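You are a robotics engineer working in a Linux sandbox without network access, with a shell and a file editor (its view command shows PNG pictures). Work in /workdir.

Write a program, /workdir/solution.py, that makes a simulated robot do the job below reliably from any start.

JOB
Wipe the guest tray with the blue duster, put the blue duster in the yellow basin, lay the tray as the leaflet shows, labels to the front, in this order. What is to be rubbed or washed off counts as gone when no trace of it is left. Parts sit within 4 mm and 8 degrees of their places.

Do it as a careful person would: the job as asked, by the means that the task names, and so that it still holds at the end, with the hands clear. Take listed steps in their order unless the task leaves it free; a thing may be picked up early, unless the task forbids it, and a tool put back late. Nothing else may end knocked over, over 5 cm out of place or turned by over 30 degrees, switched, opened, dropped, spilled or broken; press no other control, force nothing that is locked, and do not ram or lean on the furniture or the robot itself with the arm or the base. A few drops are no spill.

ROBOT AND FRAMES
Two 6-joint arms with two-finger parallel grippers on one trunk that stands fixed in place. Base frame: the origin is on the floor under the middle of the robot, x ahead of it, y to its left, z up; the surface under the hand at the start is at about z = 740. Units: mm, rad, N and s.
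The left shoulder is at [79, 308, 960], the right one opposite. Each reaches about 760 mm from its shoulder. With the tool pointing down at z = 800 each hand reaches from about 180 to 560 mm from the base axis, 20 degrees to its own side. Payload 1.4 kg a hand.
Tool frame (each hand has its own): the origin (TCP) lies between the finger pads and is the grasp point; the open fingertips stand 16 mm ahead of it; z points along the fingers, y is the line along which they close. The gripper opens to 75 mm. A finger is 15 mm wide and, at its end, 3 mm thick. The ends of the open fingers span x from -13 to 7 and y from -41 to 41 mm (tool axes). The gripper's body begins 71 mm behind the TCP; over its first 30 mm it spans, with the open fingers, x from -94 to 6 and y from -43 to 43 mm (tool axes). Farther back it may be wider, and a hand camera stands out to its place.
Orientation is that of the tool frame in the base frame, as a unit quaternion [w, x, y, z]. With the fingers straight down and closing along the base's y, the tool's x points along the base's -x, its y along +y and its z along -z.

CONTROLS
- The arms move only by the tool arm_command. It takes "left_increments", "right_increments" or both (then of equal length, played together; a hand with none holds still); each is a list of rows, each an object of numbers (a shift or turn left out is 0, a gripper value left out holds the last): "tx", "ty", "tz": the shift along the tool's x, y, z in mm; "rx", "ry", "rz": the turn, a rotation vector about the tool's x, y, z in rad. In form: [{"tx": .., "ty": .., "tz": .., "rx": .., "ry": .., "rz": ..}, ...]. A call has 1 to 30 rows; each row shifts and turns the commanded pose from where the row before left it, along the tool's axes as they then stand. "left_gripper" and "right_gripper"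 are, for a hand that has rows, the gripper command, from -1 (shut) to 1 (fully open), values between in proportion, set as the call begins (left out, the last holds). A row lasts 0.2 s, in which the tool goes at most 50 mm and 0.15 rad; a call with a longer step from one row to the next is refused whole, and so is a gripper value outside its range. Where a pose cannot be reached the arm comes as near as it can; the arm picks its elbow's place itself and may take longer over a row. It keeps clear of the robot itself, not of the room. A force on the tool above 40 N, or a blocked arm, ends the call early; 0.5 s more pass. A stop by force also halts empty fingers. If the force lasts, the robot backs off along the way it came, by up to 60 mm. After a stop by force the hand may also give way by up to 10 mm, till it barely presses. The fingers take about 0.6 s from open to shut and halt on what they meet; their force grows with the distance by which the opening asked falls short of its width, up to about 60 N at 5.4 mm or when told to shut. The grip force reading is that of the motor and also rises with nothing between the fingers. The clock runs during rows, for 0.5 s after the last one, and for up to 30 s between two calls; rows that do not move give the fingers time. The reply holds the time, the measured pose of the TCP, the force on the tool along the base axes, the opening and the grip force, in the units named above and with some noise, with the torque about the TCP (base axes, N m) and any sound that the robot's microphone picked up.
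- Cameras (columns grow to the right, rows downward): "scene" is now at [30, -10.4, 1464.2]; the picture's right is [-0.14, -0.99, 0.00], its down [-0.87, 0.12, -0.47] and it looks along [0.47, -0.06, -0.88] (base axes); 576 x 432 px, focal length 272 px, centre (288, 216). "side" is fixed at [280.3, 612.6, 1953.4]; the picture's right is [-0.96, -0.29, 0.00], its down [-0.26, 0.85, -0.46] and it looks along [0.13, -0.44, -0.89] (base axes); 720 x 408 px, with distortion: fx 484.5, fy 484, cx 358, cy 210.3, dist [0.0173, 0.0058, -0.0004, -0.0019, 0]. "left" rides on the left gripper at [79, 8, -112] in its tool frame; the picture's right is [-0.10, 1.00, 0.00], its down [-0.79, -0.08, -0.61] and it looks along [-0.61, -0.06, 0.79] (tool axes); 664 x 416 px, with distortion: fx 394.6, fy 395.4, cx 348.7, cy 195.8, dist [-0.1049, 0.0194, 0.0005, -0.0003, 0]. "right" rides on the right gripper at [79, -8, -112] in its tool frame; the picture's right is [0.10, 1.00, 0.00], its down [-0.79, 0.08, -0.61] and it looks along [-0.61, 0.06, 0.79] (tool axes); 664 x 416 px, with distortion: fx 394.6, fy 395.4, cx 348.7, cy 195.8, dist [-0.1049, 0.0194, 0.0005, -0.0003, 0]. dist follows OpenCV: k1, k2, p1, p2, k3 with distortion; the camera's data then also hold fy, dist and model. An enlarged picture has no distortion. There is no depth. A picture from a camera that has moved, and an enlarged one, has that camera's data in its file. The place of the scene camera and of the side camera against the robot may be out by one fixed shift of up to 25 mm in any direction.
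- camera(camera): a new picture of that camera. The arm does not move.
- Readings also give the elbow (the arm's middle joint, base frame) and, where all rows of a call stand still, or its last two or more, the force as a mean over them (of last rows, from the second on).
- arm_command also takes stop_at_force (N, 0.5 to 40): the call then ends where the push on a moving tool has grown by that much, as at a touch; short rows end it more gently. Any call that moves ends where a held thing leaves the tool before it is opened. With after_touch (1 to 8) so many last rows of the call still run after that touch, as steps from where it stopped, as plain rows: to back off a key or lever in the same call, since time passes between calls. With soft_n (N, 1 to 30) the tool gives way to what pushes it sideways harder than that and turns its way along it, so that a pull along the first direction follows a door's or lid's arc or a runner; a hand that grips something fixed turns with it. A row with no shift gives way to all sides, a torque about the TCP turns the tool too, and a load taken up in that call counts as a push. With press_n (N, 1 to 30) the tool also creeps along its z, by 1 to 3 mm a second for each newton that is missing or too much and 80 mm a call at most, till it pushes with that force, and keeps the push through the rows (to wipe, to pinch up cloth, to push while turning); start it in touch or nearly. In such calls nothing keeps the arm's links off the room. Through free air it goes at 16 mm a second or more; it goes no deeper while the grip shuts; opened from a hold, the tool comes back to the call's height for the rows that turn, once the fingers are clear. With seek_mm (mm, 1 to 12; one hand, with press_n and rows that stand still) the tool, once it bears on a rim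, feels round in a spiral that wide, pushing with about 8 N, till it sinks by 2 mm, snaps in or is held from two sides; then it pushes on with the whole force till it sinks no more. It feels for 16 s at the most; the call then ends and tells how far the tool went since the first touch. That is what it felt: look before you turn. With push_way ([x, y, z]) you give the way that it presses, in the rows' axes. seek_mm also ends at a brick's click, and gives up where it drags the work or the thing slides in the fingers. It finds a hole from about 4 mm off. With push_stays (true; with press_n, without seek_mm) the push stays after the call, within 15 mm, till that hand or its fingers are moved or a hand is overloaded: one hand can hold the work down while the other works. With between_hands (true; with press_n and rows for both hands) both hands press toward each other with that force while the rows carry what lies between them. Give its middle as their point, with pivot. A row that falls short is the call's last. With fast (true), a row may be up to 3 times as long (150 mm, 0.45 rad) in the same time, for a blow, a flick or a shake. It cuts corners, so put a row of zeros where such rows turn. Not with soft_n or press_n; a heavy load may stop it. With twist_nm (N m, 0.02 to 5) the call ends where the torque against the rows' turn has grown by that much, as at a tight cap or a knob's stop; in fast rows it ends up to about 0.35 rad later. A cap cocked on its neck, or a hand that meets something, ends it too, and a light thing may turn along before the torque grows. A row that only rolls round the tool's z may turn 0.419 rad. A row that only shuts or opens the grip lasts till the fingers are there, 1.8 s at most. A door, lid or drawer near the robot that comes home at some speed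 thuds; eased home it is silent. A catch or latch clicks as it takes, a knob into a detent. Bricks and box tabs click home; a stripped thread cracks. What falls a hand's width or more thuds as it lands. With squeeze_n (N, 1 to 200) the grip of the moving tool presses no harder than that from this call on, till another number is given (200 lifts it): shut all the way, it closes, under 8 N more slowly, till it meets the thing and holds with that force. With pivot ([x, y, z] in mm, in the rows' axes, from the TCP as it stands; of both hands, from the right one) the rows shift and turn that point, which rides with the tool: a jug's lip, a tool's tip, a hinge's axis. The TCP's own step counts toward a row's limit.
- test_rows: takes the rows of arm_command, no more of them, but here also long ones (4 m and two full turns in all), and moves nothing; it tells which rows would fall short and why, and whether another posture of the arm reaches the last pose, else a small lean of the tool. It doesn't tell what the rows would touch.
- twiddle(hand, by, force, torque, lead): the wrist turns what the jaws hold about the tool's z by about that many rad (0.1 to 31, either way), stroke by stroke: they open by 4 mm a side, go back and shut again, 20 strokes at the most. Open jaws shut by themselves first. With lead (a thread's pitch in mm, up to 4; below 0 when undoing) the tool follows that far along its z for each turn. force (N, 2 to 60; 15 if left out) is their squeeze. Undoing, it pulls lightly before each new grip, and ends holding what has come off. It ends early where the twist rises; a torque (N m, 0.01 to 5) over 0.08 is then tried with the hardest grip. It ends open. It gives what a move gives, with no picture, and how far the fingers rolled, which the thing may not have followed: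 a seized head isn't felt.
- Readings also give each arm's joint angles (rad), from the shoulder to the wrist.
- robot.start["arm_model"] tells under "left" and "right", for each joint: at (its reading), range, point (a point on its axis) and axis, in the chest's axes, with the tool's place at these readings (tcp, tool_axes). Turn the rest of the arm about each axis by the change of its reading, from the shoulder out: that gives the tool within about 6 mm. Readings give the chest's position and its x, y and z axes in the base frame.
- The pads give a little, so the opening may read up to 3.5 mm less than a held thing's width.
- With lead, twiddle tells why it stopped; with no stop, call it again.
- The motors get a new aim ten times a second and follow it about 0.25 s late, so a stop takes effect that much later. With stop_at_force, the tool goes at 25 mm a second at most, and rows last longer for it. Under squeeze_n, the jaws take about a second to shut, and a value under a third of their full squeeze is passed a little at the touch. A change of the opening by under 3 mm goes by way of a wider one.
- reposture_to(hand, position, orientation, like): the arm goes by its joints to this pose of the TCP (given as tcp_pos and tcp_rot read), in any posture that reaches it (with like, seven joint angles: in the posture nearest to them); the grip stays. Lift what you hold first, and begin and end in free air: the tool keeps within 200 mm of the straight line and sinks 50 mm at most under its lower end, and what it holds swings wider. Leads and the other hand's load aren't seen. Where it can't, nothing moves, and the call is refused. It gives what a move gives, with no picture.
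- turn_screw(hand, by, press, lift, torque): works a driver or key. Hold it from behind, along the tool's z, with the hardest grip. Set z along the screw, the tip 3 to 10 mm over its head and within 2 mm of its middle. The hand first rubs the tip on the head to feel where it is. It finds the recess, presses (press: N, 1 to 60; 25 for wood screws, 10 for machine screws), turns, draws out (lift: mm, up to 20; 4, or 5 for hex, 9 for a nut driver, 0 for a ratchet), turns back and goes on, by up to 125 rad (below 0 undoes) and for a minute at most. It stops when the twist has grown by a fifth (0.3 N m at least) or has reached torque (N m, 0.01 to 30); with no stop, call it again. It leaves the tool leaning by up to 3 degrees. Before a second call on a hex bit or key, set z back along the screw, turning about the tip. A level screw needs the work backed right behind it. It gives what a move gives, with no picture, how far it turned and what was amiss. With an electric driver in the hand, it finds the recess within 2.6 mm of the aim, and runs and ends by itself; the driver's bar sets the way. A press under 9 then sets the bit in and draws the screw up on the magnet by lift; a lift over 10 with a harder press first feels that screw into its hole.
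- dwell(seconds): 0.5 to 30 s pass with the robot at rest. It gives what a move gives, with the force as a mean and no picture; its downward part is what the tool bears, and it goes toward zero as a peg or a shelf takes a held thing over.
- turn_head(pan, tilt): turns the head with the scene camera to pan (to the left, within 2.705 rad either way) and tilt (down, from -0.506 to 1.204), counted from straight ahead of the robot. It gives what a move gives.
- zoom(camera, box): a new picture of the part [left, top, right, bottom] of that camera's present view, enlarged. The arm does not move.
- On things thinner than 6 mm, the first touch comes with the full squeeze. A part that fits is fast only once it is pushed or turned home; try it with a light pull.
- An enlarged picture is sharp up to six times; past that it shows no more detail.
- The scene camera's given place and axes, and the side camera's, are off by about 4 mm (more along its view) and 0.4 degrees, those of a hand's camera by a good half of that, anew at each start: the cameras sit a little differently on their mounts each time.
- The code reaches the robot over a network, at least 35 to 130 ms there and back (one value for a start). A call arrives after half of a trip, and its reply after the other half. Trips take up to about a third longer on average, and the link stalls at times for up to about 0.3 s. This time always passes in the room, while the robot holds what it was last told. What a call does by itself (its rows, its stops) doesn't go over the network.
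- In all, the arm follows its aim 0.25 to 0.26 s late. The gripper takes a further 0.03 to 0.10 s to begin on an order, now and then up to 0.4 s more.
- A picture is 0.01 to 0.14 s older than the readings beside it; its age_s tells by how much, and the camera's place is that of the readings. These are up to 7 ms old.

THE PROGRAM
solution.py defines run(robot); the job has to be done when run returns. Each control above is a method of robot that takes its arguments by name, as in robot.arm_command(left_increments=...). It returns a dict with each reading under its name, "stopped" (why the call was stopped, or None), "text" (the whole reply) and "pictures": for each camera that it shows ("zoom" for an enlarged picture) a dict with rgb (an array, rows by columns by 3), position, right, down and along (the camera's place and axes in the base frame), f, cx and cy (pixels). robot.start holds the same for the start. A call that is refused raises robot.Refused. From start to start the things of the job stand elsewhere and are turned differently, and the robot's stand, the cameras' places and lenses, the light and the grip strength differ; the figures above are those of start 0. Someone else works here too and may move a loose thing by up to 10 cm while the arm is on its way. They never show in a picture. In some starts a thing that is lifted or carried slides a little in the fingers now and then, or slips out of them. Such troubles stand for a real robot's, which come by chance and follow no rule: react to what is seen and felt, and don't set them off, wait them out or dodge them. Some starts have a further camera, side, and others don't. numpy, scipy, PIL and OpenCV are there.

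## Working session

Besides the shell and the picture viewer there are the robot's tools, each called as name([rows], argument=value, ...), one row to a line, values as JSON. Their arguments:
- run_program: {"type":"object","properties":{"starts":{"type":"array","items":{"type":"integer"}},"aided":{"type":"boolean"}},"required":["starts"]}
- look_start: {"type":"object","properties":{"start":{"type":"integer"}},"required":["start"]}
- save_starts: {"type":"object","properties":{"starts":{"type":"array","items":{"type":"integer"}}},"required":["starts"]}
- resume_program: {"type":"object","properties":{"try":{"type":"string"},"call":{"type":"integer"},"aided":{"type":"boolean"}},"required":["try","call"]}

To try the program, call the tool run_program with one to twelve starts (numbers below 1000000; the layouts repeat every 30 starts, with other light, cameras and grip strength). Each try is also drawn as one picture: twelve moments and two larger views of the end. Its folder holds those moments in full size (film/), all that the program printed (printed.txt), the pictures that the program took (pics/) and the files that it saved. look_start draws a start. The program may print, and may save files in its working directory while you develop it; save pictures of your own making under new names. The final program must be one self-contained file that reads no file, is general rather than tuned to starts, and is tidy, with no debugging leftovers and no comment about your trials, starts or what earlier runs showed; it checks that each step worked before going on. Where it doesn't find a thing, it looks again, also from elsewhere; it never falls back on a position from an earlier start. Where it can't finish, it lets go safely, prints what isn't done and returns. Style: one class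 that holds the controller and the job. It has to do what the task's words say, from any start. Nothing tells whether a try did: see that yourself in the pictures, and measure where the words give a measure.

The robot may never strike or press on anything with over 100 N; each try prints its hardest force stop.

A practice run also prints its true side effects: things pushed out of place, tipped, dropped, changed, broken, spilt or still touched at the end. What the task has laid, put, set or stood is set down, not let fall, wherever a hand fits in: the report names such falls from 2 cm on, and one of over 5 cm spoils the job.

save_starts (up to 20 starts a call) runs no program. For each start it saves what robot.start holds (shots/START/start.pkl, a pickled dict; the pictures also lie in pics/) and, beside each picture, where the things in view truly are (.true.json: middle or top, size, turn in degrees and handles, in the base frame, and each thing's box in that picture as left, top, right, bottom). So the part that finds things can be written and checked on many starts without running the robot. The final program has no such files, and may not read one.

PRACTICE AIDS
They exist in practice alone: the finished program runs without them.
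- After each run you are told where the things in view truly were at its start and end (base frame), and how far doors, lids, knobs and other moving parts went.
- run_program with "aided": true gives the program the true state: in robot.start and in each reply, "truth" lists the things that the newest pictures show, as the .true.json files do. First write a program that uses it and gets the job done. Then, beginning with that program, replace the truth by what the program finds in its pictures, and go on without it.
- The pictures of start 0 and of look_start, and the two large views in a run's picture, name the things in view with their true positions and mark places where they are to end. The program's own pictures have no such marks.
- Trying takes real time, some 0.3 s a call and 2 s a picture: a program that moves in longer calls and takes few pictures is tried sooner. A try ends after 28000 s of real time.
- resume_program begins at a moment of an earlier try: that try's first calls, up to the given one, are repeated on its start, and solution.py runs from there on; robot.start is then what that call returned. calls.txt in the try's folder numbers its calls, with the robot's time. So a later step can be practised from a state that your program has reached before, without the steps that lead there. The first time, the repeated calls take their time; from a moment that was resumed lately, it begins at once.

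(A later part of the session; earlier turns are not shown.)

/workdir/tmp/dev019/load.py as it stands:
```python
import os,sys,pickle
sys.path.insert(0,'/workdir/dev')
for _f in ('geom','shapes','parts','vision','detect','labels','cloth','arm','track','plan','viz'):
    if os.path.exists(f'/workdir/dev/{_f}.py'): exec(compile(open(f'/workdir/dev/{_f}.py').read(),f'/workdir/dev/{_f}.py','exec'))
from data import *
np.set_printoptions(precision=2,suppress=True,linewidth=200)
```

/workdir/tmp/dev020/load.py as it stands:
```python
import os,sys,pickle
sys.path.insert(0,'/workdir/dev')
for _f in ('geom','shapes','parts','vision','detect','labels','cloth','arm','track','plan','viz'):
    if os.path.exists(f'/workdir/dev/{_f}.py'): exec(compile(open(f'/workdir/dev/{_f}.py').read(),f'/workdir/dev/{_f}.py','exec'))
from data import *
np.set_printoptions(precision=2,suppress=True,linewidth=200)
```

```bash
cd /workdir; cat dev/plan.py
```

```text
# ---------------------------------------------------------------- planning

PAD = np.array([-3.0, 0.0, 8.0])
LENS_AXIS = np.array([-0.61, 0.0, 0.79])
PARKED = np.array([2.35, 0.3, 1.6, 1.24, 0.0, 0.0])
TUCKED = np.array([1.9, -0.1, 1.8, 1.44, 0.0, 0.0])
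CLEAR_HEIGHT = TABLE + 125
REGRASP_COST = 3.0

# The way of a thing's leading corner into a close-fitting place: how far it is short of its side of
# the place, the share of the play that it takes up there, its depth, and the share of the lean.
ENTRY = ((5, 0, -5, 1), (3, 0, 0, 1), (0, 0.8, 4.5, 1), (0, 0.8, 9, 0.9), (0, 0.8, 13, 0.4), (0, 0, 17, 0))


def clearance(points, radii, obstacles):
    """The least gap between each set of spheres and the obstacles, up to 40 mm."""
    gaps = np.full(points.shape[:-1], 40.0)
    radii = np.broadcast_to(radii, gaps.shape)
    for thing in obstacles:
        offset = points - middle_of(thing)
        near = np.einsum("...i,...i", offset, offset) < (thing.shape.radius + radii + 40) ** 2
        for body in thing.shape.solids if near.any() else ():
            gaps[near] = np.minimum(gaps[near], distance(points[near], body, thing.T) - radii[near])
    return gaps.min(-1)


def grasps(thing):
    """Ways to take a thing: poses of the tool, widths between the pads, and costs."""
    tools, widths, costs = [], [], []
    for place in thing.shape.pinches:
        ways = rz(np.pi * (np.arange(24) / 12 if place.axis is None else np.array([0.5, 1.5]) - place.axis / 2))
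        R = ways[:, None] @ ry(np.radians(np.arange(0, 360, 5)))
        poses = thing.T @ pose(R, (ways @ place.point)[:, None] - R @ PAD).reshape(-1, 4, 4)
        tools.append(poses[(poses[:, 2, 2] < -0.42) & (np.abs(poses[:, 2, 1]) < 0.12)])
        widths += [place.width] * len(tools[-1])
        costs += [place.cost] * len(tools[-1])
    return np.vstack(tools), np.array(widths), np.array(costs)


def strained(arm, tools, widths, costs, shortfall):
    """Grasps near these that are askew or fall short, and their poses once the thing has yielded."""
    rng = np.random.default_rng(0)
    nearer = shifted(tools, 0.16 * ([60, 300 * arm.side, 0] - tools[:, :3, 3]) * [1, 1, 0])
    promise = (tools[:, 2, 2] < -0.5) * (joint_room(readings_for(arm, nearer)) > 0) + 1e-3
    chosen = rng.choice(len(tools), 40000, p=promise / promise.sum())
    pitch, yaw, skew, short, high = rng.uniform(-1, 1, (5, len(chosen)))
    tools, ahead = tools[chosen], unit(tools[chosen, :3, 2] * [1, 1, 0])
    yaw, skew, short, high = 0.45 * yaw ** 3, 0.5 * skew ** 5, shortfall * short ** 2, 8 * high ** 2
    places = apply(tools, PAD) - short[:, None] * ahead + high[:, None] * UP
    square = tools[:, :3, :3] @ ry(0.045 * pitch)
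    askew = rz(yaw) @ Rotation.from_rotvec(np.cross(tools[:, :3, 1], UP) * skew[:, None]).as_matrix() @ square
    costs = costs[chosen] + 1 + 6 * np.abs(yaw) + 10 * np.abs(skew) + short / 2.5 + high / 6
    return pose(askew, places - askew @ PAD), pose(square, places - square @ PAD), widths[chosen], costs


def reach_costs(arm, tools, rise, least=0.02):
    """How awkward these poses are for the arm, which also has to get that far above them."""
    room = np.minimum(*(joint_room(readings_for(arm, shifted(tools, z * UP))) for z in (0, rise)))
    tilt = np.arccos(np.clip(-tools[:, 2, 2], -1, 1))
    costs = 1.5 * tilt ** 2 + 1.5 * np.clip(1 - room / 0.25, 0, 1) ** 2
    return np.where((room > least) & (tilt < 1.17 - least), costs, np.inf)


def room_costs(arm, tools, widths, margins, obstacles, thing, ample=14.0, least=1.0):
    """How tight it is for the open hand around a thing at these poses, and the openings that suit.

    The margins rise; an opening suits only if the fingers can pass through all narrower ones.
    """
    q, costs, openings, blocked = readings_for(arm, tools), [], [], False
    for margin, cost in margins:
        opening = np.minimum(widths + margin, FULL_OPENING)
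        points, radii = arm_spheres(arm.side, q, tools, opening)
        gap = clearance(points, radii, obstacles)
        over_table = points[..., 2] - radii - TABLE
        blocked |= (gap < least) | (over_table.min(1) < least + 0.5) | (clearance(points, radii, thing) < 0.5)
        body = np.minimum(gap, over_table[:, radii > 8].min(1))
        cost = cost + 2.0 * np.clip(1 - body / ample, 0, 1) ** 2 + 0.7 * np.maximum(4 - body, 0)
        costs.append(np.where(blocked, np.inf, cost))
        openings.append(opening)
    best = np.argmin(costs, 0), np.arange(len(tools))
    return np.array(costs)[best], np.array(openings)[best]


def sight_costs(arm, tools, point, obstacles):
    """What it costs at these poses that something stands between the hand's camera and a point."""
    rays = apply(tools, arm.mount[:3, 3]) - point
    return 1.5 * (clearance(point + np.linspace(0.15, 0.7, 8)[:, None] * rays[:, None], 0.0, obstacles) < 3)


def hover_height(T, shape, obstacles):
    """How far above the pose T a thing is safely clear of all low things next to that place."""
    points = apply(T, shape.skin[:, :3])
    tops = [top_of(other.shape, other.T) for other in obstacles
            if other is not PLATE and other.shape is not LEAFLET and clearance(points, 0.0, [other]) < 20]
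    return max(tops + [points[:, 2].min()]) - points[:, 2].min() + 18


def pick_options(arm, thing, obstacles, shortfall=None):
    """The best grasps that this arm can take a thing with; given a shortfall, strained ones."""
    tools, widths, costs = grasps(thing)
    square = tools
    if shortfall is not None and len(tools):
        tools, square, widths, costs = strained(arm, tools, widths, costs, shortfall)
    tips = apply(tools, hand_points(widths + 8)[:, HAND_SPHERES[:, 2] > 0])[..., 2].min(1) - 1.5
    rise = np.maximum(lowest(thing.shape, thing.T) + np.where(widths < 10, 7.0, 3.5) - tips, 0)
    tools, square = shifted(tools, rise[:, None] * UP), shifted(square, rise[:, None] * UP)
    costs = np.where(rise < 10, costs + rise / 6, np.inf)
    costs += reach_costs(arm, tools, 40.0)
    order = np.argsort(costs)[:np.isfinite(costs).sum()]
    openings, itself = np.zeros(len(costs)), [] if thing.shape is DUSTER else [thing]
    for batch in np.array_split(order, len(order) // 500 + 1)[:6]:
        tight, openings[batch] = room_costs(arm, tools[batch], widths[batch], ((8, 2), (14, 0.5), (24, 0)),
                                            obstacles, itself)
        costs[batch] += tight
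        chosen = np.flatnonzero(np.isfinite(costs) & (openings > 0))
        if len(chosen) > 150:
            break
    return Record(tools=tools[chosen], grips=inv(square[chosen]) @ thing.T, widths=widths[chosen],
                  openings=openings[chosen], costs=costs[chosen], leeway=0.0)


def move_with(arm, picks, k, **more):
    return Record(arm=arm, tool=picks.tools[k], grip=picks.grips[k], width=picks.widths[k],
                  opening=picks.openings[k], **more)


def best_place(arm, shape, picks, targets, obstacles, final):
    """The cheapest of these grasps and target poses, or nothing; a grasp once taken gets more leeway.

    A final place needs a good view. Where the fingers have no room, the thing is let go a little above.
    """
    drops = np.array([2.5, 5.5, 8.5, 11.5] if final and (shape is SOAP or picks.leeway) else [2.5 * final])
    pick, target, drop = (k.ravel() for k in np.indices((len(picks.costs), len(targets), len(drops))))
    tools = shifted(targets[target] @ inv(picks.grips)[pick], drops[drop, None] * UP)
    grazing = np.clip(0.55 + tools[:, 2, :3] @ LENS_AXIS, 0, 1)
    costs = picks.costs[pick] + (5 if final else 1) * grazing + drop * (1.5 if shape.lead else 0.4)
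    costs += reach_costs(arm, tools, hover_height(targets[0], shape, obstacles), 0.03 - 0.04 * picks.leeway)
    order = np.argsort(costs)[:np.isfinite(costs).sum()]
    best = None
    for batch in np.array_split(order, len(order) // 120 + 1)[:16]:
        if not len(batch) or best and best.cost < costs[batch[0]] + 0.3:
            break
        tight, openings = room_costs(arm, tools[batch], picks.widths[pick[batch]], ((6, 0.6), (12, 0.2), (20, 0)),
                                     obstacles, [], least=1.5 - 3 * picks.leeway)
        if final and shape.lead:
            tight += sight_costs(arm, tools[batch], targets[0, :3, 3] + 35 * UP, obstacles)
        k = np.argmin(costs[batch] + tight)
        if costs[batch[k]] + tight[k] < (best.cost if best else np.inf):
            best = move_with(arm, picks, pick[batch[k]], cost=costs[batch[k]] + tight[k], release=openings[k],
                             target=targets[target[batch[k]]], drop=drops[drop[batch[k]]],
                             kind="lay" if final else "set aside")
    return best


def entry(lead, side, depth):
    """The poses, counted from its seat, that take a thing into a place of this depth by one side."""
    corner, way, lean = lead.corner * side[:3], lead.way * side[:3], lead.lean * side[:3] * side[3]
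    return np.array([twist(np.r_[(taken * lead.play - short) * side[3] * way + max(depth - deep, 2.5) * UP,
                                 share * np.cross(UP, lean)], corner) for short, taken, deep, share in ENTRY])


def entries(arm, target, depth, obstacles):
    """The entries that the arm can make with what it holds, the easiest first."""
    found = []
    for side in ((x, y, 0, scale) for x in (-1, 1) for y in (-1, 1) for scale in (1, 0.6, 0.1)):
        poses = entry(arm.held.shape.lead, np.array(side), depth)
        tools = target @ poses @ inv(arm.grip)
        cost = reach_costs(arm, tools, 0.0, -0.03).max() + 6 * (1 - side[3])
        if np.isfinite(cost):
            gap = clearance(*arm_spheres(arm.side, readings_for(arm, tools), tools, arm.gap), obstacles).min()
            found.append((cost + max(6 - gap, 0) / 2, poses))
    return [poses for _, poses in sorted(found, key=lambda option: option[0])]


def cheapest(moves):
    return min((move for move in moves if move), key=lambda move: move.cost, default=None)


def radius_from(arm, places):
    return np.linalg.norm(places[..., :2] - [60, 300 * arm.side], axis=-1)


def nearest(arms, place):
    return min(arms, key=lambda arm: radius_from(arm, place))


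def places_within(region, margin, step):
    """Places on the table that lie within a convex region, grown by a margin."""
    places = level_grid(SEARCH_AREA, step, TABLE).reshape(-1, 3)
    return places[(places[:, :2] @ region[:, :2].T + region[:, 2] < margin).all(1)]


def free_spots(giver, taker, shape, obstacles, region):
    """Roomy places on the table or the tray where one arm can leave a thing for another, or itself."""
    places = places_within(region, -10, 15)
    around = np.r_[[[0, 0, 12]], 25 * rz(np.arange(8) * np.pi / 4)[:, :, 0] + 30 * UP,
                   70 * rz(np.arange(8) * np.pi / 4)[:, :, 0] + 60 * UP]
    costs = sum(np.clip(1 - clearance(places[:, None] + point, 0.0, obstacles) / 30, 0, 1) for point in around) / 2
    for arm, far in ((giver, 450), (taker, 400)):
        costs += (np.maximum(radius_from(arm, places) - far, 0) + np.maximum(260 - radius_from(arm, places), 0)) / 80
    spots = []
    while len(spots) < 8 and np.isfinite(costs.min()):
        place = places[costs.argmin()]
        costs[np.linalg.norm(places - place, axis=1) < 20 + shape.radius / 3] = np.inf
        spots.append(np.r_[place[:2], support_level(place, obstacles)])
    return spots


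def stages_at(spot, shape, rest, obstacles):
    """The poses in which a thing can lie at a spot in this way, well apart from all else."""
    poses = flat(*spot, np.arange(24) * np.pi / 12) @ rest
    points = apply(poses, shape.skin[:, :3])
    points[..., 2] = np.maximum(points[..., 2], TABLE + 16)
    return poses[clearance(points, 0.0, obstacles) > 10]


def plan_lay(options, shape, targets, obstacles):
    return cheapest(best_place(arm, shape, picks, targets, obstacles, True) for arm, picks in options)


def plan_aside(arms, giver, picks, thing, targets, obstacles, region, rival=np.inf):
    """A move that sets a thing down where it can be taken anew and laid, if that beats the rival."""
    taker = nearest(arms, targets[0, :3, 3])
    rests = thing.shape.rests if thing.T[2, 2] < -0.5 else thing.shape.rests[:1]
    best, budget = None, 14
    for spot in free_spots(giver, taker, thing.shape, obstacles, region):
        for stages in (stages_at(spot, thing.shape, rest, obstacles) for rest in rests):
            for _ in range(4):
                move = len(stages) and budget and best_place(giver, thing.shape, picks, stages, obstacles, False)
                if not move or move.cost + REGRASP_COST + 1 > rival:
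                    break
                staged = Record(shape=thing.shape, T=move.target)
                onward = plan_lay([(arm, pick_options(arm, staged, obstacles)) for arm in arms],
                                  thing.shape, targets, obstacles)
                move.cost += REGRASP_COST + (onward.cost if onward else 50)
                if move.cost < rival:
                    best, rival = move, move.cost
                stages, budget = stages[np.linalg.norm(stages - move.target, axis=(1, 2)) > 0.6], budget - 1
    return best


def plan_move(arms, thing, targets, obstacles, region, ready=True):
    """The next move of a standing thing towards one of the targets; if it is not ready for them, aside."""
    for shortfall in (None, 0.0):
        options = [(arm, pick_options(arm, thing, obstacles, shortfall)) for arm in arms]
        giver, picks = min(options, key=lambda option: option[1].costs.min(initial=np.inf))
        if len(picks.costs):
            direct = plan_lay(options, thing.shape, targets, obstacles) if ready and shortfall is None else None
            rival = direct.cost if direct else np.inf
            if rival < picks.costs.min() + REGRASP_COST + 1:
                return direct
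            return plan_aside(arms, giver, picks, thing, targets, obstacles, region, rival) or direct
    return plan_draw(arms, thing, obstacles)


def plan_draw(arms, thing, obstacles):
    """A move that slides a thing along the table, to where it is better in reach."""
    arm = nearest(arms, thing.T[:3, 3])
    picks = pick_options(arm, thing, obstacles, shortfall=20.0)
    inward = unit(([60, 300 * arm.side, 0] - thing.T[:3, 3]) * [1, 1, 0])
    shares = np.linspace(0.15, 1, 7)[:, None]
    for k in np.argsort(picks.costs)[:60:4]:
        for length, angle in ((length, angle) for length in (90, 60, 35) for angle in (0, -0.4, 0.4, -0.8, 0.8)):
            way = length * rz(angle) @ inward
            tools = shifted(picks.tools[k], shares * way + 3 * UP)
            q = readings_for(arm, tools)
            if (joint_room(q).min() > 0.02
                    and clearance(*arm_spheres(arm.side, q, tools, picks.openings[k]), obstacles).min() > 3
                    and clearance(apply(shifted(thing.T, shares * way + 3 * UP), thing.shape.skin[:, :3]),
                                  0.0, obstacles).min() > 6):
                return move_with(arm, picks, k, cost=picks.costs[k], release=picks.openings[k],
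                                 target=shifted(thing.T, way), drop=0.0, kind="draw")
    return None


def plan_nudge(arms, thing, obstacles):
    """A move that slides a holder, with what sits in it, to its place."""
    home = home_pose(thing)
    target = home @ pose(rz(heading(thing.T) - heading(home) - wrap(heading(thing.T) - heading(home), 2 * np.pi / thing.shape.turns)))
    move = plan_lay([(arm, pick_options(arm, thing, obstacles)) for arm in arms], thing.shape, target[None], obstacles)
    if move:
        move.kind = "draw"
    return move


def viewpoint(arm, point, obstacles, tool=None, outlooks=(380 * UP,)):
    """Readings at which the hand is above all things and its camera sees a point, or nothing.

    They are near to those of a tool pose, if that is given; else the camera is near to an outlook,
    which is counted from the point.
    """
    swing = np.arctan2(point[1] - 300 * arm.side, point[0] - 60)
    R = [rz(swing + turn) @ ry(np.pi - tilt) for tilt in (-0.3, 0, 0.3, 0.6) for turn in np.arange(-2, 2.1, 0.5)]
    if tool is not None:
        R += [rot(share * np.cross(tool[:3, 2], -UP) + turn * UP) @ tool[:3, :3]
              for share in (0, 0.3, 0.6, 1.0) for turn in (0, -0.4, 0.4, -0.9, 0.9)]
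    R = np.array(R)
    seen = arm.mount[:3, 3] + np.outer([190, 230, 270, 310, 350, 400, 460], [-0.39, 0.0, 0.92])
    tools = pose(R[:, None], point - np.einsum("rij,dj->rdi", R, seen)).reshape(-1, 4, 4)
    q = readings_for(arm, tools)
    tools, q = tools[joint_room(q) > 0.04], q[joint_room(q) > 0.04]
    if not len(q):
        return None
    if tool is None:
        costs = np.linalg.norm(apply(tools, arm.mount[:3, 3])[:, None] - point - outlooks, axis=-1).min(1) / 60
    else:
        costs = (np.linalg.norm(np.nan_to_num(q - readings_for(arm, tool)), axis=1)
                 + np.linalg.norm(tools[:, :3, 3] - point, axis=1) / 100)
    points, radii = arm_spheres(arm.side, q, tools, arm.gap)
    costs += 4 * np.maximum(0.8 - q[:, 2], 0) + np.maximum(CLEAR_HEIGHT - (points[..., 2] - radii).min(1), 0) / 8
    return q[np.argmin(costs + np.maximum(20 - clearance(points, radii, obstacles), 0))]


def plan_rub(arm, places, obstacles):
    """The cheapest turn of the tool in which the shut hand can pass over all these places."""
    swing = np.arctan2(places[:, 1].mean() - 300 * arm.side, places[:, 0].mean() - 60)
    best = Record(cost=np.inf)
    for tilt in np.arange(-0.3, 0.95, 0.15):
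        for spin in np.arange(-1.6, 1.7, 0.4):
            tools = pose(rz(swing) @ ry(np.pi - tilt) @ rz(spin), places)
            cost = reach_costs(arm, tools, 30.0).max() + 0.1 * abs(spin)
            if cost < best.cost:
                cost += room_costs(arm, tools, np.full(len(tools), 10.0), ((0, 0),), obstacles, [], 28.0)[0].max()
                best = min(best, Record(cost=cost, R=tools[0, :3, :3]), key=lambda option: option.cost)
    return best


def moving_spheres(arm, q):
    """The spheres of an arm at these readings, with what it holds."""
    tool = true_tool(arm, q)
    points, radii = arm_spheres(arm.side, q, tool, arm.gap)
    if arm.held is None:
        return points, radii
    skin = apply(arm.grip, arm.held.shape.skin[::2, :3])
    return np.concatenate([points, apply(tool, skin)], -2), np.r_[radii, np.ones(len(skin))]


def underside(arm, q):
    points, radii = moving_spheres(arm, q)
    return (points[..., 2] - radii).min(-1)


def reachable_part(arm, tools, least_elbow=JOINT_LOW[2] - 0.03):
    """The readings for a run of poses, as far as the arm can follow it."""
    path = readings_for(arm, tools, least_elbow)
    return path[np.cumsum(joint_room(path + [0, 0, 0.1, 0, 0, 0]) < 0) == 0]


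def raised(arm, path, level=CLEAR_HEIGHT):
    """The path with the arm lifted at the shoulder wherever the hand or its load is below the level."""
    path = path.copy()
    for _ in range(3):
        lever = radius_from(arm, true_tool(arm, path)[:, :3, 3])
        path[:, 1] -= np.maximum(level - underside(arm, path), 0) / np.maximum(lever, 200)
    return path


def ascent(arm, q, level=CLEAR_HEIGHT):
    """A path from these readings as straight up as can be, until hand and load are above the level."""
    tool = true_tool(arm, q)
    height = max(level - underside(arm, q), 0)
    upward = tool_line(tool, shifted(tool, height * UP), 10.0, 0.1)
    path = np.vstack([q, reachable_part(arm, upward, np.clip(q[2], JOINT_LOW[2], 0.7))])
    return np.vstack([path, raised(arm, path[-1:], level)])


def route(arm, start, goal, obstacles):
    """A path of readings that goes up, over all low things and round the tall ones, and down."""
    up, down = ascent(arm, start), ascent(arm, goal)[::-1]
    start, goal = up[-1], down[0]
    ends = clearance(*moving_spheres(arm, np.array([start, goal])), obstacles).min()
    first, last = (np.r_[q[0], TUCKED[1:5], q[5]] for q in (start, goal))
    paths, gaps = [], []
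    for stops in ([], [(start + last) / 2], [(first + goal) / 2], [first], [last], [first, last]):
        stops = [start] + stops + [goal]
        paths.append(raised(arm, np.vstack([joint_line(a, b, int(np.abs(b - a).max() / 0.05) + 1)
                                            for a, b in zip(stops, stops[1:])])))
        gaps.append(clearance(*moving_spheres(arm, paths[-1]), obstacles).min())
        if gaps[-1] > min(25, ends - 2):
            break
    return up, paths[np.argmax(gaps)], down


def paced(side, path, speed):
    """The path, after its first point, in steps of one row each that start and end gently."""
    tools = tool_pose(side, path)
    turns = Rotation.from_matrix(tools[1:, :3, :3] @ np.swapaxes(tools[:-1, :3, :3], 1, 2)).magnitude()
    lengths = np.max([np.linalg.norm(np.diff(tools[:, :3, 3], axis=0), axis=1), 330 * turns,
                      330 * np.abs(np.diff(path, axis=0)).max(1)], axis=0)
    gone = np.r_[0, np.cumsum(lengths + 1e-6)]
    count = int(gone[-1] / (0.2 * speed) + 1.8)
    steps = np.minimum(np.minimum(np.arange(count), np.arange(count)[::-1]) + 1, 2)
    marks = gone[-1] * np.cumsum(steps) / steps.sum()
    return np.array([np.interp(marks, gone, column) for column in path.T]).T


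def aims_for(arm, path):
    """What to command so that the soft joints follow a path: each that moves is led by its friction."""
    anchor, way, aims = arm.q, np.zeros(6), []
    for q in path:
        moves = np.abs(q - anchor) > 0.0015
        way, anchor = np.where(moves, np.sign(q - anchor), way), np.where(moves, q, anchor)
        aims.append(anchor + arm.sag + way * (FRICTION + BACKLASH) + np.abs(way) * arm.play)
    return np.clip(aims, JOINT_LOW - 0.03, JOINT_HIGH + 0.03), way
```

```bash
cd /workdir; cat dev/parts.py dev/arm.py dev/track.py
```

```text
# ---------------------------------------------------------------- the things of the job

ROUND, HALF_TURN, ONE_WAY = 24, 2, 1
ON_FACE, ON_SIDE, ON_HEAD = rx(np.pi / 2), ry(np.pi / 2), rx(np.pi)


def make_shape(edges, solids, screens=(), wall=(), pinches=(), turns=HALF_TURN, tumbles=(),
               floor=0.0, squeeze=20.0, lead=None, crisp=0.8, tinted=lambda points: True, face=None):
    """Turns is how often the outline repeats in a full turn, tumbles how it lies when tipped over.

    Floor is the height at which it carries what is put into it, lead how it enters its own place
    if that fits closely, crisp the share of its edges that a picture can be expected to show,
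    tinted tells where it has its main colour, and face holds the lines of its flat label as boxes.
    """
    skin = np.vstack([surface(body) for body in solids])
    rests = [pose(R, [0, 0, 0]) for R in (np.eye(3), *tumbles)]
    middle = (skin[:, :3].min(0) + skin[:, :3].max(0)) / 2
    for rest in rests:
        rest[:3, 3] = -np.r_[apply(rest, middle)[:2], apply(rest, skin[:, :3])[:, 2].min()]
    return Record(edges=np.vstack(edges), wall=lathe(wall), screens=list(screens), halo=1.0,
                  solids=solids, skin=skin, tinted=np.ones(len(skin), bool) & tinted(skin[:, :3]),
                  middle=middle, radius=np.linalg.norm(skin[:, :3] - middle, axis=1).max(),
                  height=skin[:, 2].max(), rests=rests, pinches=sum(pinches, []), turns=turns,
                  floor=floor, squeeze=squeeze, lead=lead, crisp=crisp, face=face)


def pinch(z, width, axis=None, cost=0.0, along=(0,), across=(0,)):
    """Places for the pads, which close along the thing's x (0), its y (1), or any diameter."""
    return [Record(point=np.array([x, y, z], float), width=width, axis=axis, cost=cost + abs(x) / 40)
            for x in along for y in across]


def leading(corner, lean, play, over=False):
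    """A thing goes into, or over, its place leaning towards one corner, with that much play there."""
    way = np.sign(corner) if corner[0] != corner[1] else unit(np.array(corner))
    return Record(corner=np.r_[corner, 0], lean=np.r_[lean, 0], way=np.r_[-way if over else way, 0], play=play)


def tub(length, width, corner, height, wall, top, bottom, floor, **options):
    inner = max(corner - wall / 2, 0)
    edges = [brim(length, width, corner, height, 1, top), brim(length, width, corner, 0, -1, bottom),
             brim(length - 2 * wall, width - 2 * wall, inner, height, 1, top, inward=True)]
    solids = [solid(length, width, corner, 0, height, wall), solid(length, width, corner, 0, floor)]
    x, y = length / 2, width / 2
    walls = [box(*(sign * np.array(spans)), (bottom / 2, height - top / 2)) for sign in (-1, 1)
             for spans in (((corner / 2 - x, x - corner / 2), (y - wall, y)), ((x - wall, x), (corner / 2 - y, y - corner / 2)))]
    return make_shape(edges, solids, walls, floor=floor, **options)


def holder(width, height, holes):
    pinches = [pinch(height / 2, width, 1, along=(0, -30, 30, -55, 55))]
    return make_shape(block(192, width, height) + holes, [solid(192, width, 0, 0, height)],
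                      [slab(192, width, height)], pinches=pinches, tumbles=[ON_FACE, ON_HEAD],
                      floor=5.0, squeeze=35.0, crisp=0.7)


def carton(height):
    pinches = [pinch(z, width, axis, cost + extra) for width, axis, cost in ((22, 1, 0), (45, 0, 0.4))
               for z, extra in ((height - 20, 0), (height - 10, 0.3), (height - 35, 0.6))]
    face = Record(frame=pose(ON_FACE, (0, -11, height - 25)), half=np.array([17.0, 17.0]),
                  boxes=[(-14.5, 14.5, 3.0, 8.0), (-6.5, 6.5, -8.7, -3.2)])
    return make_shape(block(45, 22, height), [solid(45, 22, 0, 0, height)], [slab(45, 22, height)],
                      pinches=pinches, tumbles=[ON_FACE, ON_SIDE, ON_HEAD], squeeze=15.0, face=face,
                      lead=leading((22.5, 11), (0.12, 0.17), 1.0))


def leaflet():
    lean = pose(rx(-0.533), (0, 0, 8))
    rim = brim(424, 294, 0, 0, rounding=0.0, step=8.0)
    board = lean @ pose(rx(np.pi / 2), (0, 0, 147))
    edges = np.c_[apply(board, rim[:, :3]), (rim[:, 3:12].reshape(-1, 3, 3) @ board[:3, :3].T).reshape(-1, 9),
                  rim[:, 12]]
    solids = [solid(424, 294, 0, -6, 0, frame=board), solid(424, 150, 0, 0, 6, frame=flat(0, 75, 0))]
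    screen = convex(apply(board, box((-212, 212), (-147, 147), (-4, 0)).points))
    shape = make_shape([edges], solids, [screen], turns=ONE_WAY)
    shape.rests = [np.eye(4)]
    return shape


TRAY = tub(354, 258, 3, 20, 8.1, 2.4, 3.9, 4.0, crisp=0.7)
BASIN = tub(190.4, 170.4, 20.8, 27.9, 3, 1, 9.8, 4.0, crisp=0.7,
            tinted=lambda points: np.abs(points[:, :2]).max(1) > 70)
DISH = tub(86, 58, 10.5, 18, 3.9, 1.1, 4.2, 4.0, crisp=0.55, tumbles=[ON_FACE, ON_HEAD],
           pinches=[pinch(10, 58, 1, along=(0, -15, 15, -26, 26)), pinch(15, 4, 0, 2.0, (0, -10, 10), (-41, 41)),
                    pinch(15, 4, 1, 2.0, (0, -22, 22), (-27, 27))])
LEAFLET = leaflet()
STAND = holder(52, 24, [ring(37, 24, inward=True, x=x) for x in (-69, -23, 23, 69)])
RACK = holder(40, 30, [brim(47, 24, 0, 30, inward=True, x=x) for x in (-60, 0, 60)])
TALL_CARTON, SHORT_CARTON = carton(100), carton(75)
BOTTLE = make_shape(
    [ring(23.6, 95, rounding=0.9, step=3), ring(23.6, 81.5, facing=-1, step=3), ring(35, 70.4),
     ring(35, 0, facing=-1, rounding=3.7)],
    [solid(35, 35, 17.5, 0, 74), solid(23.6, 23.6, 11.8, 74, 95)],
    [turned([(1, 17), (70.4, 17), (80.5, 11)]), turned([(81.5, 11.5), (94.5, 11.5)])],
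    wall=[(3, 17.5), (70.4, 17.5)], turns=ROUND, tumbles=[ON_FACE],
    lead=leading((10, 10), (0.13, 0.13), 1.0),
    pinches=[pinch(57, 35), pinch(89.5, 23.6, cost=0.6), pinch(45, 35, cost=0.6)],
    tinted=lambda points: (np.abs(points[:, 2] - 43) > 16) & (np.hypot(points[:, 0], points[:, 1]) > 13))
SOAP = make_shape(
    block(58, 38, 22, 4.5) + [brim(56, 15, 0, 22, inward=True)], [solid(58, 38, 4.5, 0, 22)],
    [convex(np.r_[slab(52, 32, 22).points, slab(58, 38, 16).points + [0, 0, 3]])],
    pinches=[pinch(z, width, axis, (z - 14) / 10, along) for z in (14, 17.5)
             for width, axis, along in ((58, 0, (0, -8, 8)), (38, 1, (0, -16, 16)))],
    tumbles=[ON_FACE, ON_SIDE, ON_HEAD], crisp=0.7,
    tinted=lambda points: (np.abs(points[:, 1]) > 8) | (points[:, 2] < 20),
    face=Record(frame=flat(0, 0, 22), half=np.array([25.0, 5.5]),
                boxes=[(-22.5, -16.6, -2.2, 4), (-16, -2.4, -2.2, 2.7), (-2, 1, -2.2, 3.6), (3.3, 7.7, -2.2, 4),
                       (8, 22.7, -2.2, 2.7), (17.7, 20.2, -3.8, -2.2)]))
COASTER = make_shape(
    [ring(60, 16, rounding=1.9), ring(60, 0, facing=-1, rounding=3.2),
     ring(51.9, 16, inward=True, rounding=0.8)], [solid(60, 60, 30, 0, 16, 5), solid(60, 60, 30, 0, 4)],
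    wall=[(3, 30), (14, 30)], pinches=[pinch(8.5, 60), pinch(15, 6, None, 2.0, across=(-27, 27))],
    turns=ROUND, tumbles=[ON_HEAD, ON_FACE], floor=4.0, crisp=0.7)
GLASS = make_shape(
    [ring(53.6, 85), ring(49.6, 85, inward=True), ring(45.3, 0, facing=-1)],
    [solid(50, 50, 25, 0, 45), solid(53.6, 53.6, 26.8, 45, 85)], [turned([(0, 22), (84, 26)])],
    wall=[(0, 22.65), (85, 26.8)],
    pinches=[pinch(70, 53), pinch(50, 51, cost=0.8)], turns=ROUND, tumbles=[ON_FACE, ON_HEAD],
    floor=74.2, lead=leading((16, 16), (0.08, 0.08), 2.0), crisp=0.55)
COVER = make_shape(
    [ring(58.7, 15.8, rounding=1.0), ring(58.7, 0, facing=-1)], [solid(58.7, 58.7, 29.35, 0, 15.8)],
    [turned([(0, 29), (15.5, 29)])], wall=[(0, 29.35), (15, 29.35)], pinches=[pinch(8.5, 58.7)],
    turns=ROUND, tumbles=[ON_HEAD, ON_FACE], squeeze=9.0, lead=leading((20, 20), (0.14, 0.14), 1.2, over=True))
DUSTER = make_shape([np.zeros((0, 13))], [solid(100, 100, 10, 0, 18)], [slab(104, 104, 18)],
                    pinches=[pinch(11, 31, 0), pinch(11, 31, 1)], turns=4, squeeze=200.0)
PLATE = Record(T=np.eye(4), shape=Record(
    solids=[solid(260, 850, 0, 600, 892, frame=flat(32, 0, 0))], middle=np.array([32.0, 0, 830]),
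    radius=460.0, screens=[box((-98, 162), (-425, 425), (830, 892))], halo=8.0))

# Logarithms of red and of blue over green and of green itself, against the table; the last's spread.
COLOURS = {
    "table": (0.0, 0.0, -0.05, 0.22), "tray": (-0.01, 0.02, 0.58, 0.15), "white": (0.05, -0.055, 0.42, 0.3),
    "teak": (0.39, -0.5, -0.6, 0.55), "yellow": (0.21, -0.95, 0.0, 0.35), "green": (-0.46, -0.09, -0.1, 0.45),
    "pink": (0.28, -0.03, 0.0, 0.35), "sky": (-0.28, 0.28, -0.3, 0.4), "blue": (-0.21, 1.04, -0.9, 0.45),
    "slate": (-0.065, -0.02, -0.3, 0.3), "glass": (-0.11, -0.03, 0.1, 0.25)}

FIXTURES = [("tray", TRAY, "tray"), ("leaflet", LEAFLET, "white"), ("basin", BASIN, "yellow"),
            ("duster", DUSTER, "blue")]

# The leaflet, step by step: name, shape, colour, what it goes into, and where in that (right, back).
LAYOUT = [
    ("carton rack", RACK, "teak", "tray", (-58, 85)),
    ("bottle stand", STAND, "teak", "tray", (-58, 2)),
    ("soap dish", DISH, "slate", "tray", (-58, -75)),
    ("back coaster", COASTER, "teak", "tray", (118.5, 50)),
    ("front coaster", COASTER, "teak", "tray", (118.5, -45)),
    ("vanity kit", SHORT_CARTON, "white", "carton rack", (0, 0)),
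    ("shower cap", SHORT_CARTON, "sky", "carton rack", (60, 0)),
    ("dental kit", TALL_CARTON, "green", "carton rack", (-60, 0)),
    ("conditioner", BOTTLE, "white", "bottle stand", (-23, 0)),
    ("shower gel", BOTTLE, "green", "bottle stand", (23, 0)),
    ("shampoo", BOTTLE, "yellow", "bottle stand", (-69, 0)),
    ("body lotion", BOTTLE, "pink", "bottle stand", (69, 0)),
    ("soap", SOAP, "white", "soap dish", (0, 0)),
    ("back glass", GLASS, "glass", "back coaster", (0, 0)),
    ("front glass", GLASS, "glass", "front coaster", (0, 0)),
    ("back cover", COVER, "white", "back glass", (0, 0)),
    ("front cover", COVER, "white", "front glass", (0, 0))]
LAYOUT_STEPS = (5, 8, 12, 15, 17)


def make_things():
    """All things by name, as yet without a pose."""
    things = {}
    for name, shape, colour, *place in FIXTURES + LAYOUT:
        things[name] = Record(name=name, shape=shape, colour=colour, T=None, doubt=2.5,
                              tries=0, alarms=0, searches=0, missed_at=[],
                              holder=things[place[0]] if place else None, spot=place[1] if place else None)
        forget(things[name])
    return things


def middle_of(thing):
    return apply(thing.T, thing.shape.middle)


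def lowest(shape, T):
    return apply(T, shape.skin[:, :3])[..., 2].min(-1)


def top_of(shape, T):
    return apply(T, shape.skin[:, :3])[:, 2].max()


def upright(T):
    return T[2, 2] > 0.95


def seat_in(thing, T):
    """Where the leaflet wants a thing whose holder stands at T, the latter turned to the front."""
    return T @ flat(*thing.spot, thing.holder.shape.floor)


def due_pose(thing):
    """The place that the leaflet gives to a thing, by the tray."""
    return seat_in(thing, due_pose(thing.holder)) if thing.holder else thing.T


def home_pose(thing):
    """The same by its holder, as that stands."""
    holder = thing.holder
    front = heading(due_pose(holder))
    turn = 0.0 if holder.shape.turns == ROUND else wrap(heading(holder.T) - front, np.pi)
    return seat_in(thing, flat(*holder.T[:3, 3], front + turn))


# ---------------------------------------------------------------- the arms
# Joints, from the shoulder out: swing, lift, elbow, wrist pitch, wrist roll, spin. The elbow is
# kept bent, since a nearly straight arm follows its commands poorly.

SIDES = {"left": 1.0, "right": -1.0}
JOINT_AXES = (2, 1, 1, 1, 0, 2)
LINKS = np.array([[20, 0, 0], [0, 0, 264], [-60, 0, 245], [0, 0, 74], [0, 0, 0], [44, 0, 166.3]])
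JOINT_LOW = np.array([-2.55, -1.53, 0.58, -1.536, -1.53, -2.059])
JOINT_HIGH = np.array([2.55, 2.05, 3.05, 1.536, 1.53, 2.059])
FRICTION = np.array([4.5, 15.5, 6.5, 7.5, 9.3, 6.3]) / 1000
SAG = np.array([0.0, -1.3, -2.6, 0.0, 0.0, 0.0]) / 1000
SCATTER = np.array([1.8, 3.5, 4.5, 3.5, 2.2, 2.6]) / 1000
BACKLASH = np.array([2.4, 0.9, 0.4, 0.8, 1.5, 1.0]) / 1000
FULL_OPENING = 75.0


def chain(side, q):
    """Points on the joints' axes, the axes and the tool's pose, for one or many sets of angles."""
    R, p = np.eye(3), np.array([60, 300 * side, 960]) + np.zeros(q.shape[:-1] + (3,))
    points, axes = [], []
    for k, (axis, link) in enumerate(zip(JOINT_AXES, LINKS)):
        R = R @ about(axis, q[..., k])
        points.append(p)
        axes.append(R[..., axis])
        p = p + R @ link
    return np.stack(points, -2), np.stack(axes, -2), pose(R, p)


def tool_pose(side, q):
    return chain(side, q)[2]


def bending(q):
    """How far the joints give under the arm's weight, beyond what their readings show."""
    upper, fore, wrist = np.moveaxis(np.cumsum(q[..., 1:4], -1), -1, 0)
    loads = np.stack([np.sin(upper), np.sin(fore - 0.24), np.sin(wrist), np.sin(q[..., 4]) * np.cos(wrist)], -1)
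    return loads @ np.array([[0, 6.4, 0, 0, 0, 0], [0, 3.9, 2.4, 0, 0, 0], [0, 1.4, 0.9, 12.2, 0, 0],
                             [0, 0, 0, 0, 11.1, 0]]) / 1000


def joint_rates(side, q, point):
    """How a point that rides on the tool shifts and turns with each joint."""
    points, axes, _ = chain(side, q)
    return np.c_[np.cross(axes, point - points), axes].T


def solve_joints(side, T, least_elbow=None):
    """Joint angles for one or many tool poses; not a number where the arm is too short.

    Given a least angle for the elbow, the arm falls short of a pose rather than stretch beyond it.
    """
    wrist = T[..., :3, 3] - T[..., :3, :3] @ LINKS[5] - [60, 300 * side, 960]
    swing = np.arctan2(wrist[..., 1], wrist[..., 0])
    M = rz(-swing) @ T[..., :3, :3]
    pitch = np.arctan2(M[..., 0, 2], M[..., 2, 2]) % (2 * np.pi)
    out = np.hypot(wrist[..., 0], wrist[..., 1]) - LINKS[0, 0] - LINKS[3, 2] * np.sin(pitch)
    up = wrist[..., 2] - LINKS[3, 2] * np.cos(pitch)
    upper, fore = np.linalg.norm(LINKS[1:3], axis=1)
    cosine = (out ** 2 + up ** 2 - upper ** 2 - fore ** 2) / (2 * upper * fore)
    crook = np.arctan2(-LINKS[2, 0], LINKS[2, 2])
    if least_elbow is not None:
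        cosine = np.minimum(cosine, np.cos(least_elbow - crook))
    bend = np.arccos(np.where(np.abs(cosine) < 1, cosine, np.nan))
    lift = np.arctan2(out, up) - np.arctan2(fore * np.sin(bend), upper + fore * cosine)
    elbow = bend + crook
    return np.stack([swing, lift, elbow, pitch - lift - elbow, -np.arcsin(M[..., 1, 2].clip(-1, 1)),
                     np.arctan2(M[..., 1, 0], M[..., 1, 1])], -1)


def joint_room(q):
    """How far the angles stay from the nearest limit."""
    return np.nan_to_num(np.minimum(q - JOINT_LOW, JOINT_HIGH - q).min(-1), nan=-1.0)


def read_joints(reply, name):
    """The joint angles of a reply, refined by the tool's place, which is given more finely."""
    side, raw = SIDES[name], reply[name + "_joint angles"]
    q = np.array([-side * raw[0], raw[1], raw[3], raw[4], side * (np.pi / 2 - raw[5]), -side * raw[6]])
    place = tool_pose(side, q)[:3, 3]
    rates = joint_rates(side, q, place)[:3]
    return q + rates.T @ np.linalg.solve(rates @ rates.T + 300 ** 2 * np.eye(3),
                                         reply[name + "_tcp_pos"] - place)


def robot_joints(side, q):
    """The angles as the robot counts them."""
    return np.array([-side * q[0], q[1], 0, q[2], q[3], np.pi / 2 - side * q[4], -side * q[5]])


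def row_between(A, B):
    step = inv(A) @ B
    return np.r_[step[:3, 3], rotvec(step[:3, :3])]


def joint_line(start, end, count):
    return start + (end - start) * np.linspace(0, 1, count + 1)[1:, None]


def tool_line(A, B, step, turn):
    """Poses that lead straight from A to B, at most a step and a turn apart."""
    move = between(A, B)
    count = int(max(np.linalg.norm(move[:3]) / step, np.linalg.norm(move[3:]) / turn)) + 1
    return np.array([twist(move * k / count, A[:3, 3]) @ A for k in range(1, count + 1)])


def least_joints(rates, miss):
    """The joint steps that best make up for a miss, given that each joint that moves adds scatter."""
    best, lowest_cost = np.zeros(6), np.inf
    for code in range(1, 64):
        used = (code >> np.arange(6)) % 2 == 1
        step = np.zeros(6)
        step[used] = np.linalg.lstsq(rates[:, used], miss, rcond=None)[0]
        cost = ((rates @ step - miss) ** 2).sum() + ((rates * SCATTER)[:, used] ** 2).sum()
        if cost < lowest_cost and np.abs(step[used]).min() > 0.0016:
            best, lowest_cost = step, cost
    return best


def finger_section(z):
    """Back edge and thickness of a finger at this height along the tool."""
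    levels = (-70, -50, -40, -30, -15, 0, 16)
    return (np.interp(z, levels, (-97, -86, -62, -50, -35, -22, -6)),
            np.interp(z, levels, (28, 28, 25, 18, 10, 6, 3)))


def hand_spheres():
    """Spheres that fill the hand: x, y, z, radius, and which way each moves as the fingers open."""
    rows = []
    for z in (14.5, 9, 3, -4, -12, -21, -31, -42, -56):
        back, thickness = finger_section(z)
        radius = thickness / 2
        count = int((7 - back - thickness) / max(thickness, 6)) + 2
        for x in np.linspace(back + radius, 7 - radius, count):
            rows += [[x, side * radius, z, radius, side] for side in (-1, 1)]
    rows += [[x, y, -84, 15, 0] for x in np.linspace(-84, -6, 5) for y in (-30, -10, 10, 30)]
    rows += [[-44, 0, z, radius, 0] for z, radius in ((-115, 36), (-145, 38), (-172, 45))]
    rows += [[x, 0, -113, 9, 0] for x in (10, 27, 44, 61)]
    rows += [[79.5 + x, y, -113.5 + z, 8.5, 0] for y in (-13, 0, 13) for x, z in ((1, 6), (6, -1), (-1, -6), (-6, 1))]
    return np.array(rows)


HAND_SPHERES = hand_spheres()


def hand_points(opening):
    """Middles of the hand's spheres in the tool frame, for one or many openings."""
    sideways = np.asarray(opening, float)[..., None] / 2 * HAND_SPHERES[:, 4]
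    return HAND_SPHERES[:, :3] + sideways[..., None] * [0, 1, 0]


def arm_spheres(side, q, tool, opening):
    """Middles and radii of spheres that fill the hand, the wrist and the forearm."""
    points = chain(side, q)[0]
    shares = np.array([[0.0], [0.25], [0.5], [0.75]])
    fore = points[..., 3:4, :] + shares * (points[..., 2:3, :] - points[..., 3:4, :])
    return (np.concatenate([apply(tool, hand_points(opening)), points[..., 4:5, :], fore], -2),
            np.r_[HAND_SPHERES[:, 3], [45] * 5])


def hand_shape(opening):
    """The hand as something that hides things from a camera."""
    def section(z, side):
        back, thickness = finger_section(z)
        return [[x, side * (opening / 2 + y), z] for x in (7, back) for y in (0, thickness)]

    fingers = [convex(section(low, side) + section(high, side))
               for side in (-1, 1) for low, high in ((16, -15), (-15, -40), (-40, -70))]
    return Record(halo=3.0, screens=fingers + [box((-97, 8), (-45, 45), (-100, -68)),
                                               box((-84, -4), (-40, 40), (-215, -100))])


def arm_shape(side, q):
    """The links of an arm and its camera as something that hides things from the head."""
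    points, _, T = chain(side, q)
    cube = box((-1, 1), (-1, 1), (-1, 1)).points
    links = [(points[1], points[2], 42), (points[2], points[3], 45), (points[3], points[4], 42),
             (apply(T, [0, 0, -113]), apply(T, [80, 0, -113]), 22)]
    return Record(halo=12.0, screens=[convex(np.r_[a + r * cube, b + r * cube]) for a, b, r in links])


# ---------------------------------------------------------------- where a hand truly is
# An arm's errors are learnt from its camera by a Kalman filter. They are: lasting offsets of the
# joints, offsets that fade as the arm moves on, the camera's seat, and the robot's stand.

LASTING, FADING, SEAT, STAND_ERROR = (slice(k, k + 6) for k in (0, 6, 12, 18))
FADING_SPREAD = np.array([2.0, 3.0, 3.0, 3.0, 3.0, 3.0]) / 1000
FIRST_ERRORS = np.r_[0, 0.004, [0] * 10, 0.8, 0, -1.1, 0, 0, 0, 3.5, 0, 3.3, 0, -0.0166, 0]
FIRST_DOUBT = spread(0.008, 0.007, 0.009, 0.033, 0.028, 0.035, *FADING_SPREAD, 2, 2, 3, *[0.004] * 3,
                     9, 7, 2.5, 0.003, 0.005, 0.005)
TABLE_MIDDLE = np.array([400.0, 0.0, TABLE])


def make_arm(name, start):
    side, q = SIDES[name], read_joints(start, name)
    read = tool_pose(side, q)
    return Record(name=name, side=side, q=q, command=read, in_step=False, sag=SAG.copy(),
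                  play=np.zeros(6), errors=FIRST_ERRORS.copy(), doubt=FIRST_DOUBT.copy(),
                  mount=inv(read) @ given_pose(start["pictures"][name]),
                  opening=FULL_OPENING, gap=FULL_OPENING, held=None, grip=None, parked=False, calibrated=False)


def note_joints(arm, q):
    keep = np.ones(24)
    keep[FADING] = np.exp(-np.linalg.norm(q - arm.q) / 1.5)
    arm.errors = arm.errors * keep
    arm.doubt = arm.doubt * np.outer(keep, keep) + FIRST_DOUBT * (1 - keep ** 2)
    arm.play = np.clip(arm.play - (q - arm.q), -BACKLASH, BACKLASH)
    arm.q = q


def true_joints(arm, q=None):
    """The angles that the joints truly have at these readings, or at the present ones."""
    q = arm.q if q is None else q
    return q + arm.errors[LASTING] + arm.errors[FADING] + arm.play + bending(q)


def true_tool(arm, q=None):
    return twist(arm.errors[STAND_ERROR], TABLE_MIDDLE) @ tool_pose(arm.side, true_joints(arm, q))


def readings_for(arm, T, least_elbow=None):
    """The joint readings at which the tool truly has this pose, or each of these."""
    angles = solve_joints(arm.side, inv(twist(arm.errors[STAND_ERROR], TABLE_MIDDLE)) @ T, least_elbow)
    q = 2 * angles - true_joints(arm, angles)
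    return q + angles - true_joints(arm, q)


def camera_seat(arm):
    return twist(arm.errors[SEAT], arm.mount[:3, 3]) @ arm.mount


def carry_over(lever):
    """Turns a shift and turn about one point into those about a point that lies a lever away."""
    return np.block([[np.eye(3), np.cross(np.eye(3), lever).T], [np.zeros((3, 3)), np.eye(3)]])


def camera_rates(arm, pivot):
    """How the camera shifts and turns, about the pivot, with each of the arm's errors."""
    tool = true_tool(arm)
    joints = joint_rates(arm.side, true_joints(arm), pivot)
    seat = carry_over(pivot - apply(tool, arm.mount[:3, 3])) @ np.kron(np.eye(2), tool[:3, :3])
    return np.hstack([joints, joints, seat, carry_over(pivot - TABLE_MIDDLE)])


def learn(arm, rates, prior, step, information):
    """Takes in a measurement that has moved its prior by a step and adds this information."""
    gain = arm.doubt @ rates.T @ np.linalg.inv(prior)
    arm.errors = arm.errors + gain @ step
    arm.doubt = arm.doubt - gain @ (prior - np.linalg.inv(np.linalg.inv(prior) + information)) @ gain.T


def locate_camera(arm, view, landmarks):
    """Fits the hand's picture to the things around, learns from it, and tells how well they agree.

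    Where they do not, the fit is tried again with more doubt about what has been learnt.
    """
    view.T = true_tool(arm) @ camera_seat(arm)
    pivot = view.T[:3, 3] + 220 * view.T[:3, 2]
    rates, least, results = camera_rates(arm, pivot), 0.42, []
    for doubt in (arm.doubt, arm.doubt + 0.25 * FIRST_DOUBT):
        prior = rates @ doubt @ rates.T + spread(0.4, 0.4, 0.4, 0.002, 0.002, 0.002)
        result = fit(view, landmarks, view.screens, pivot, 2 * prior, loose=True)
        result.placed = result.support > least and result.count > 30
        if result.placed:
            arm.doubt = doubt
            learn(arm, rates, prior, -result.step, result.information)
            view.T = inv(result.motion) @ view.T
            return result
        results.append(result)
        if result.count < 120:
            break
        least = max(result.support + 0.2, 0.55)
    return results[0]
```

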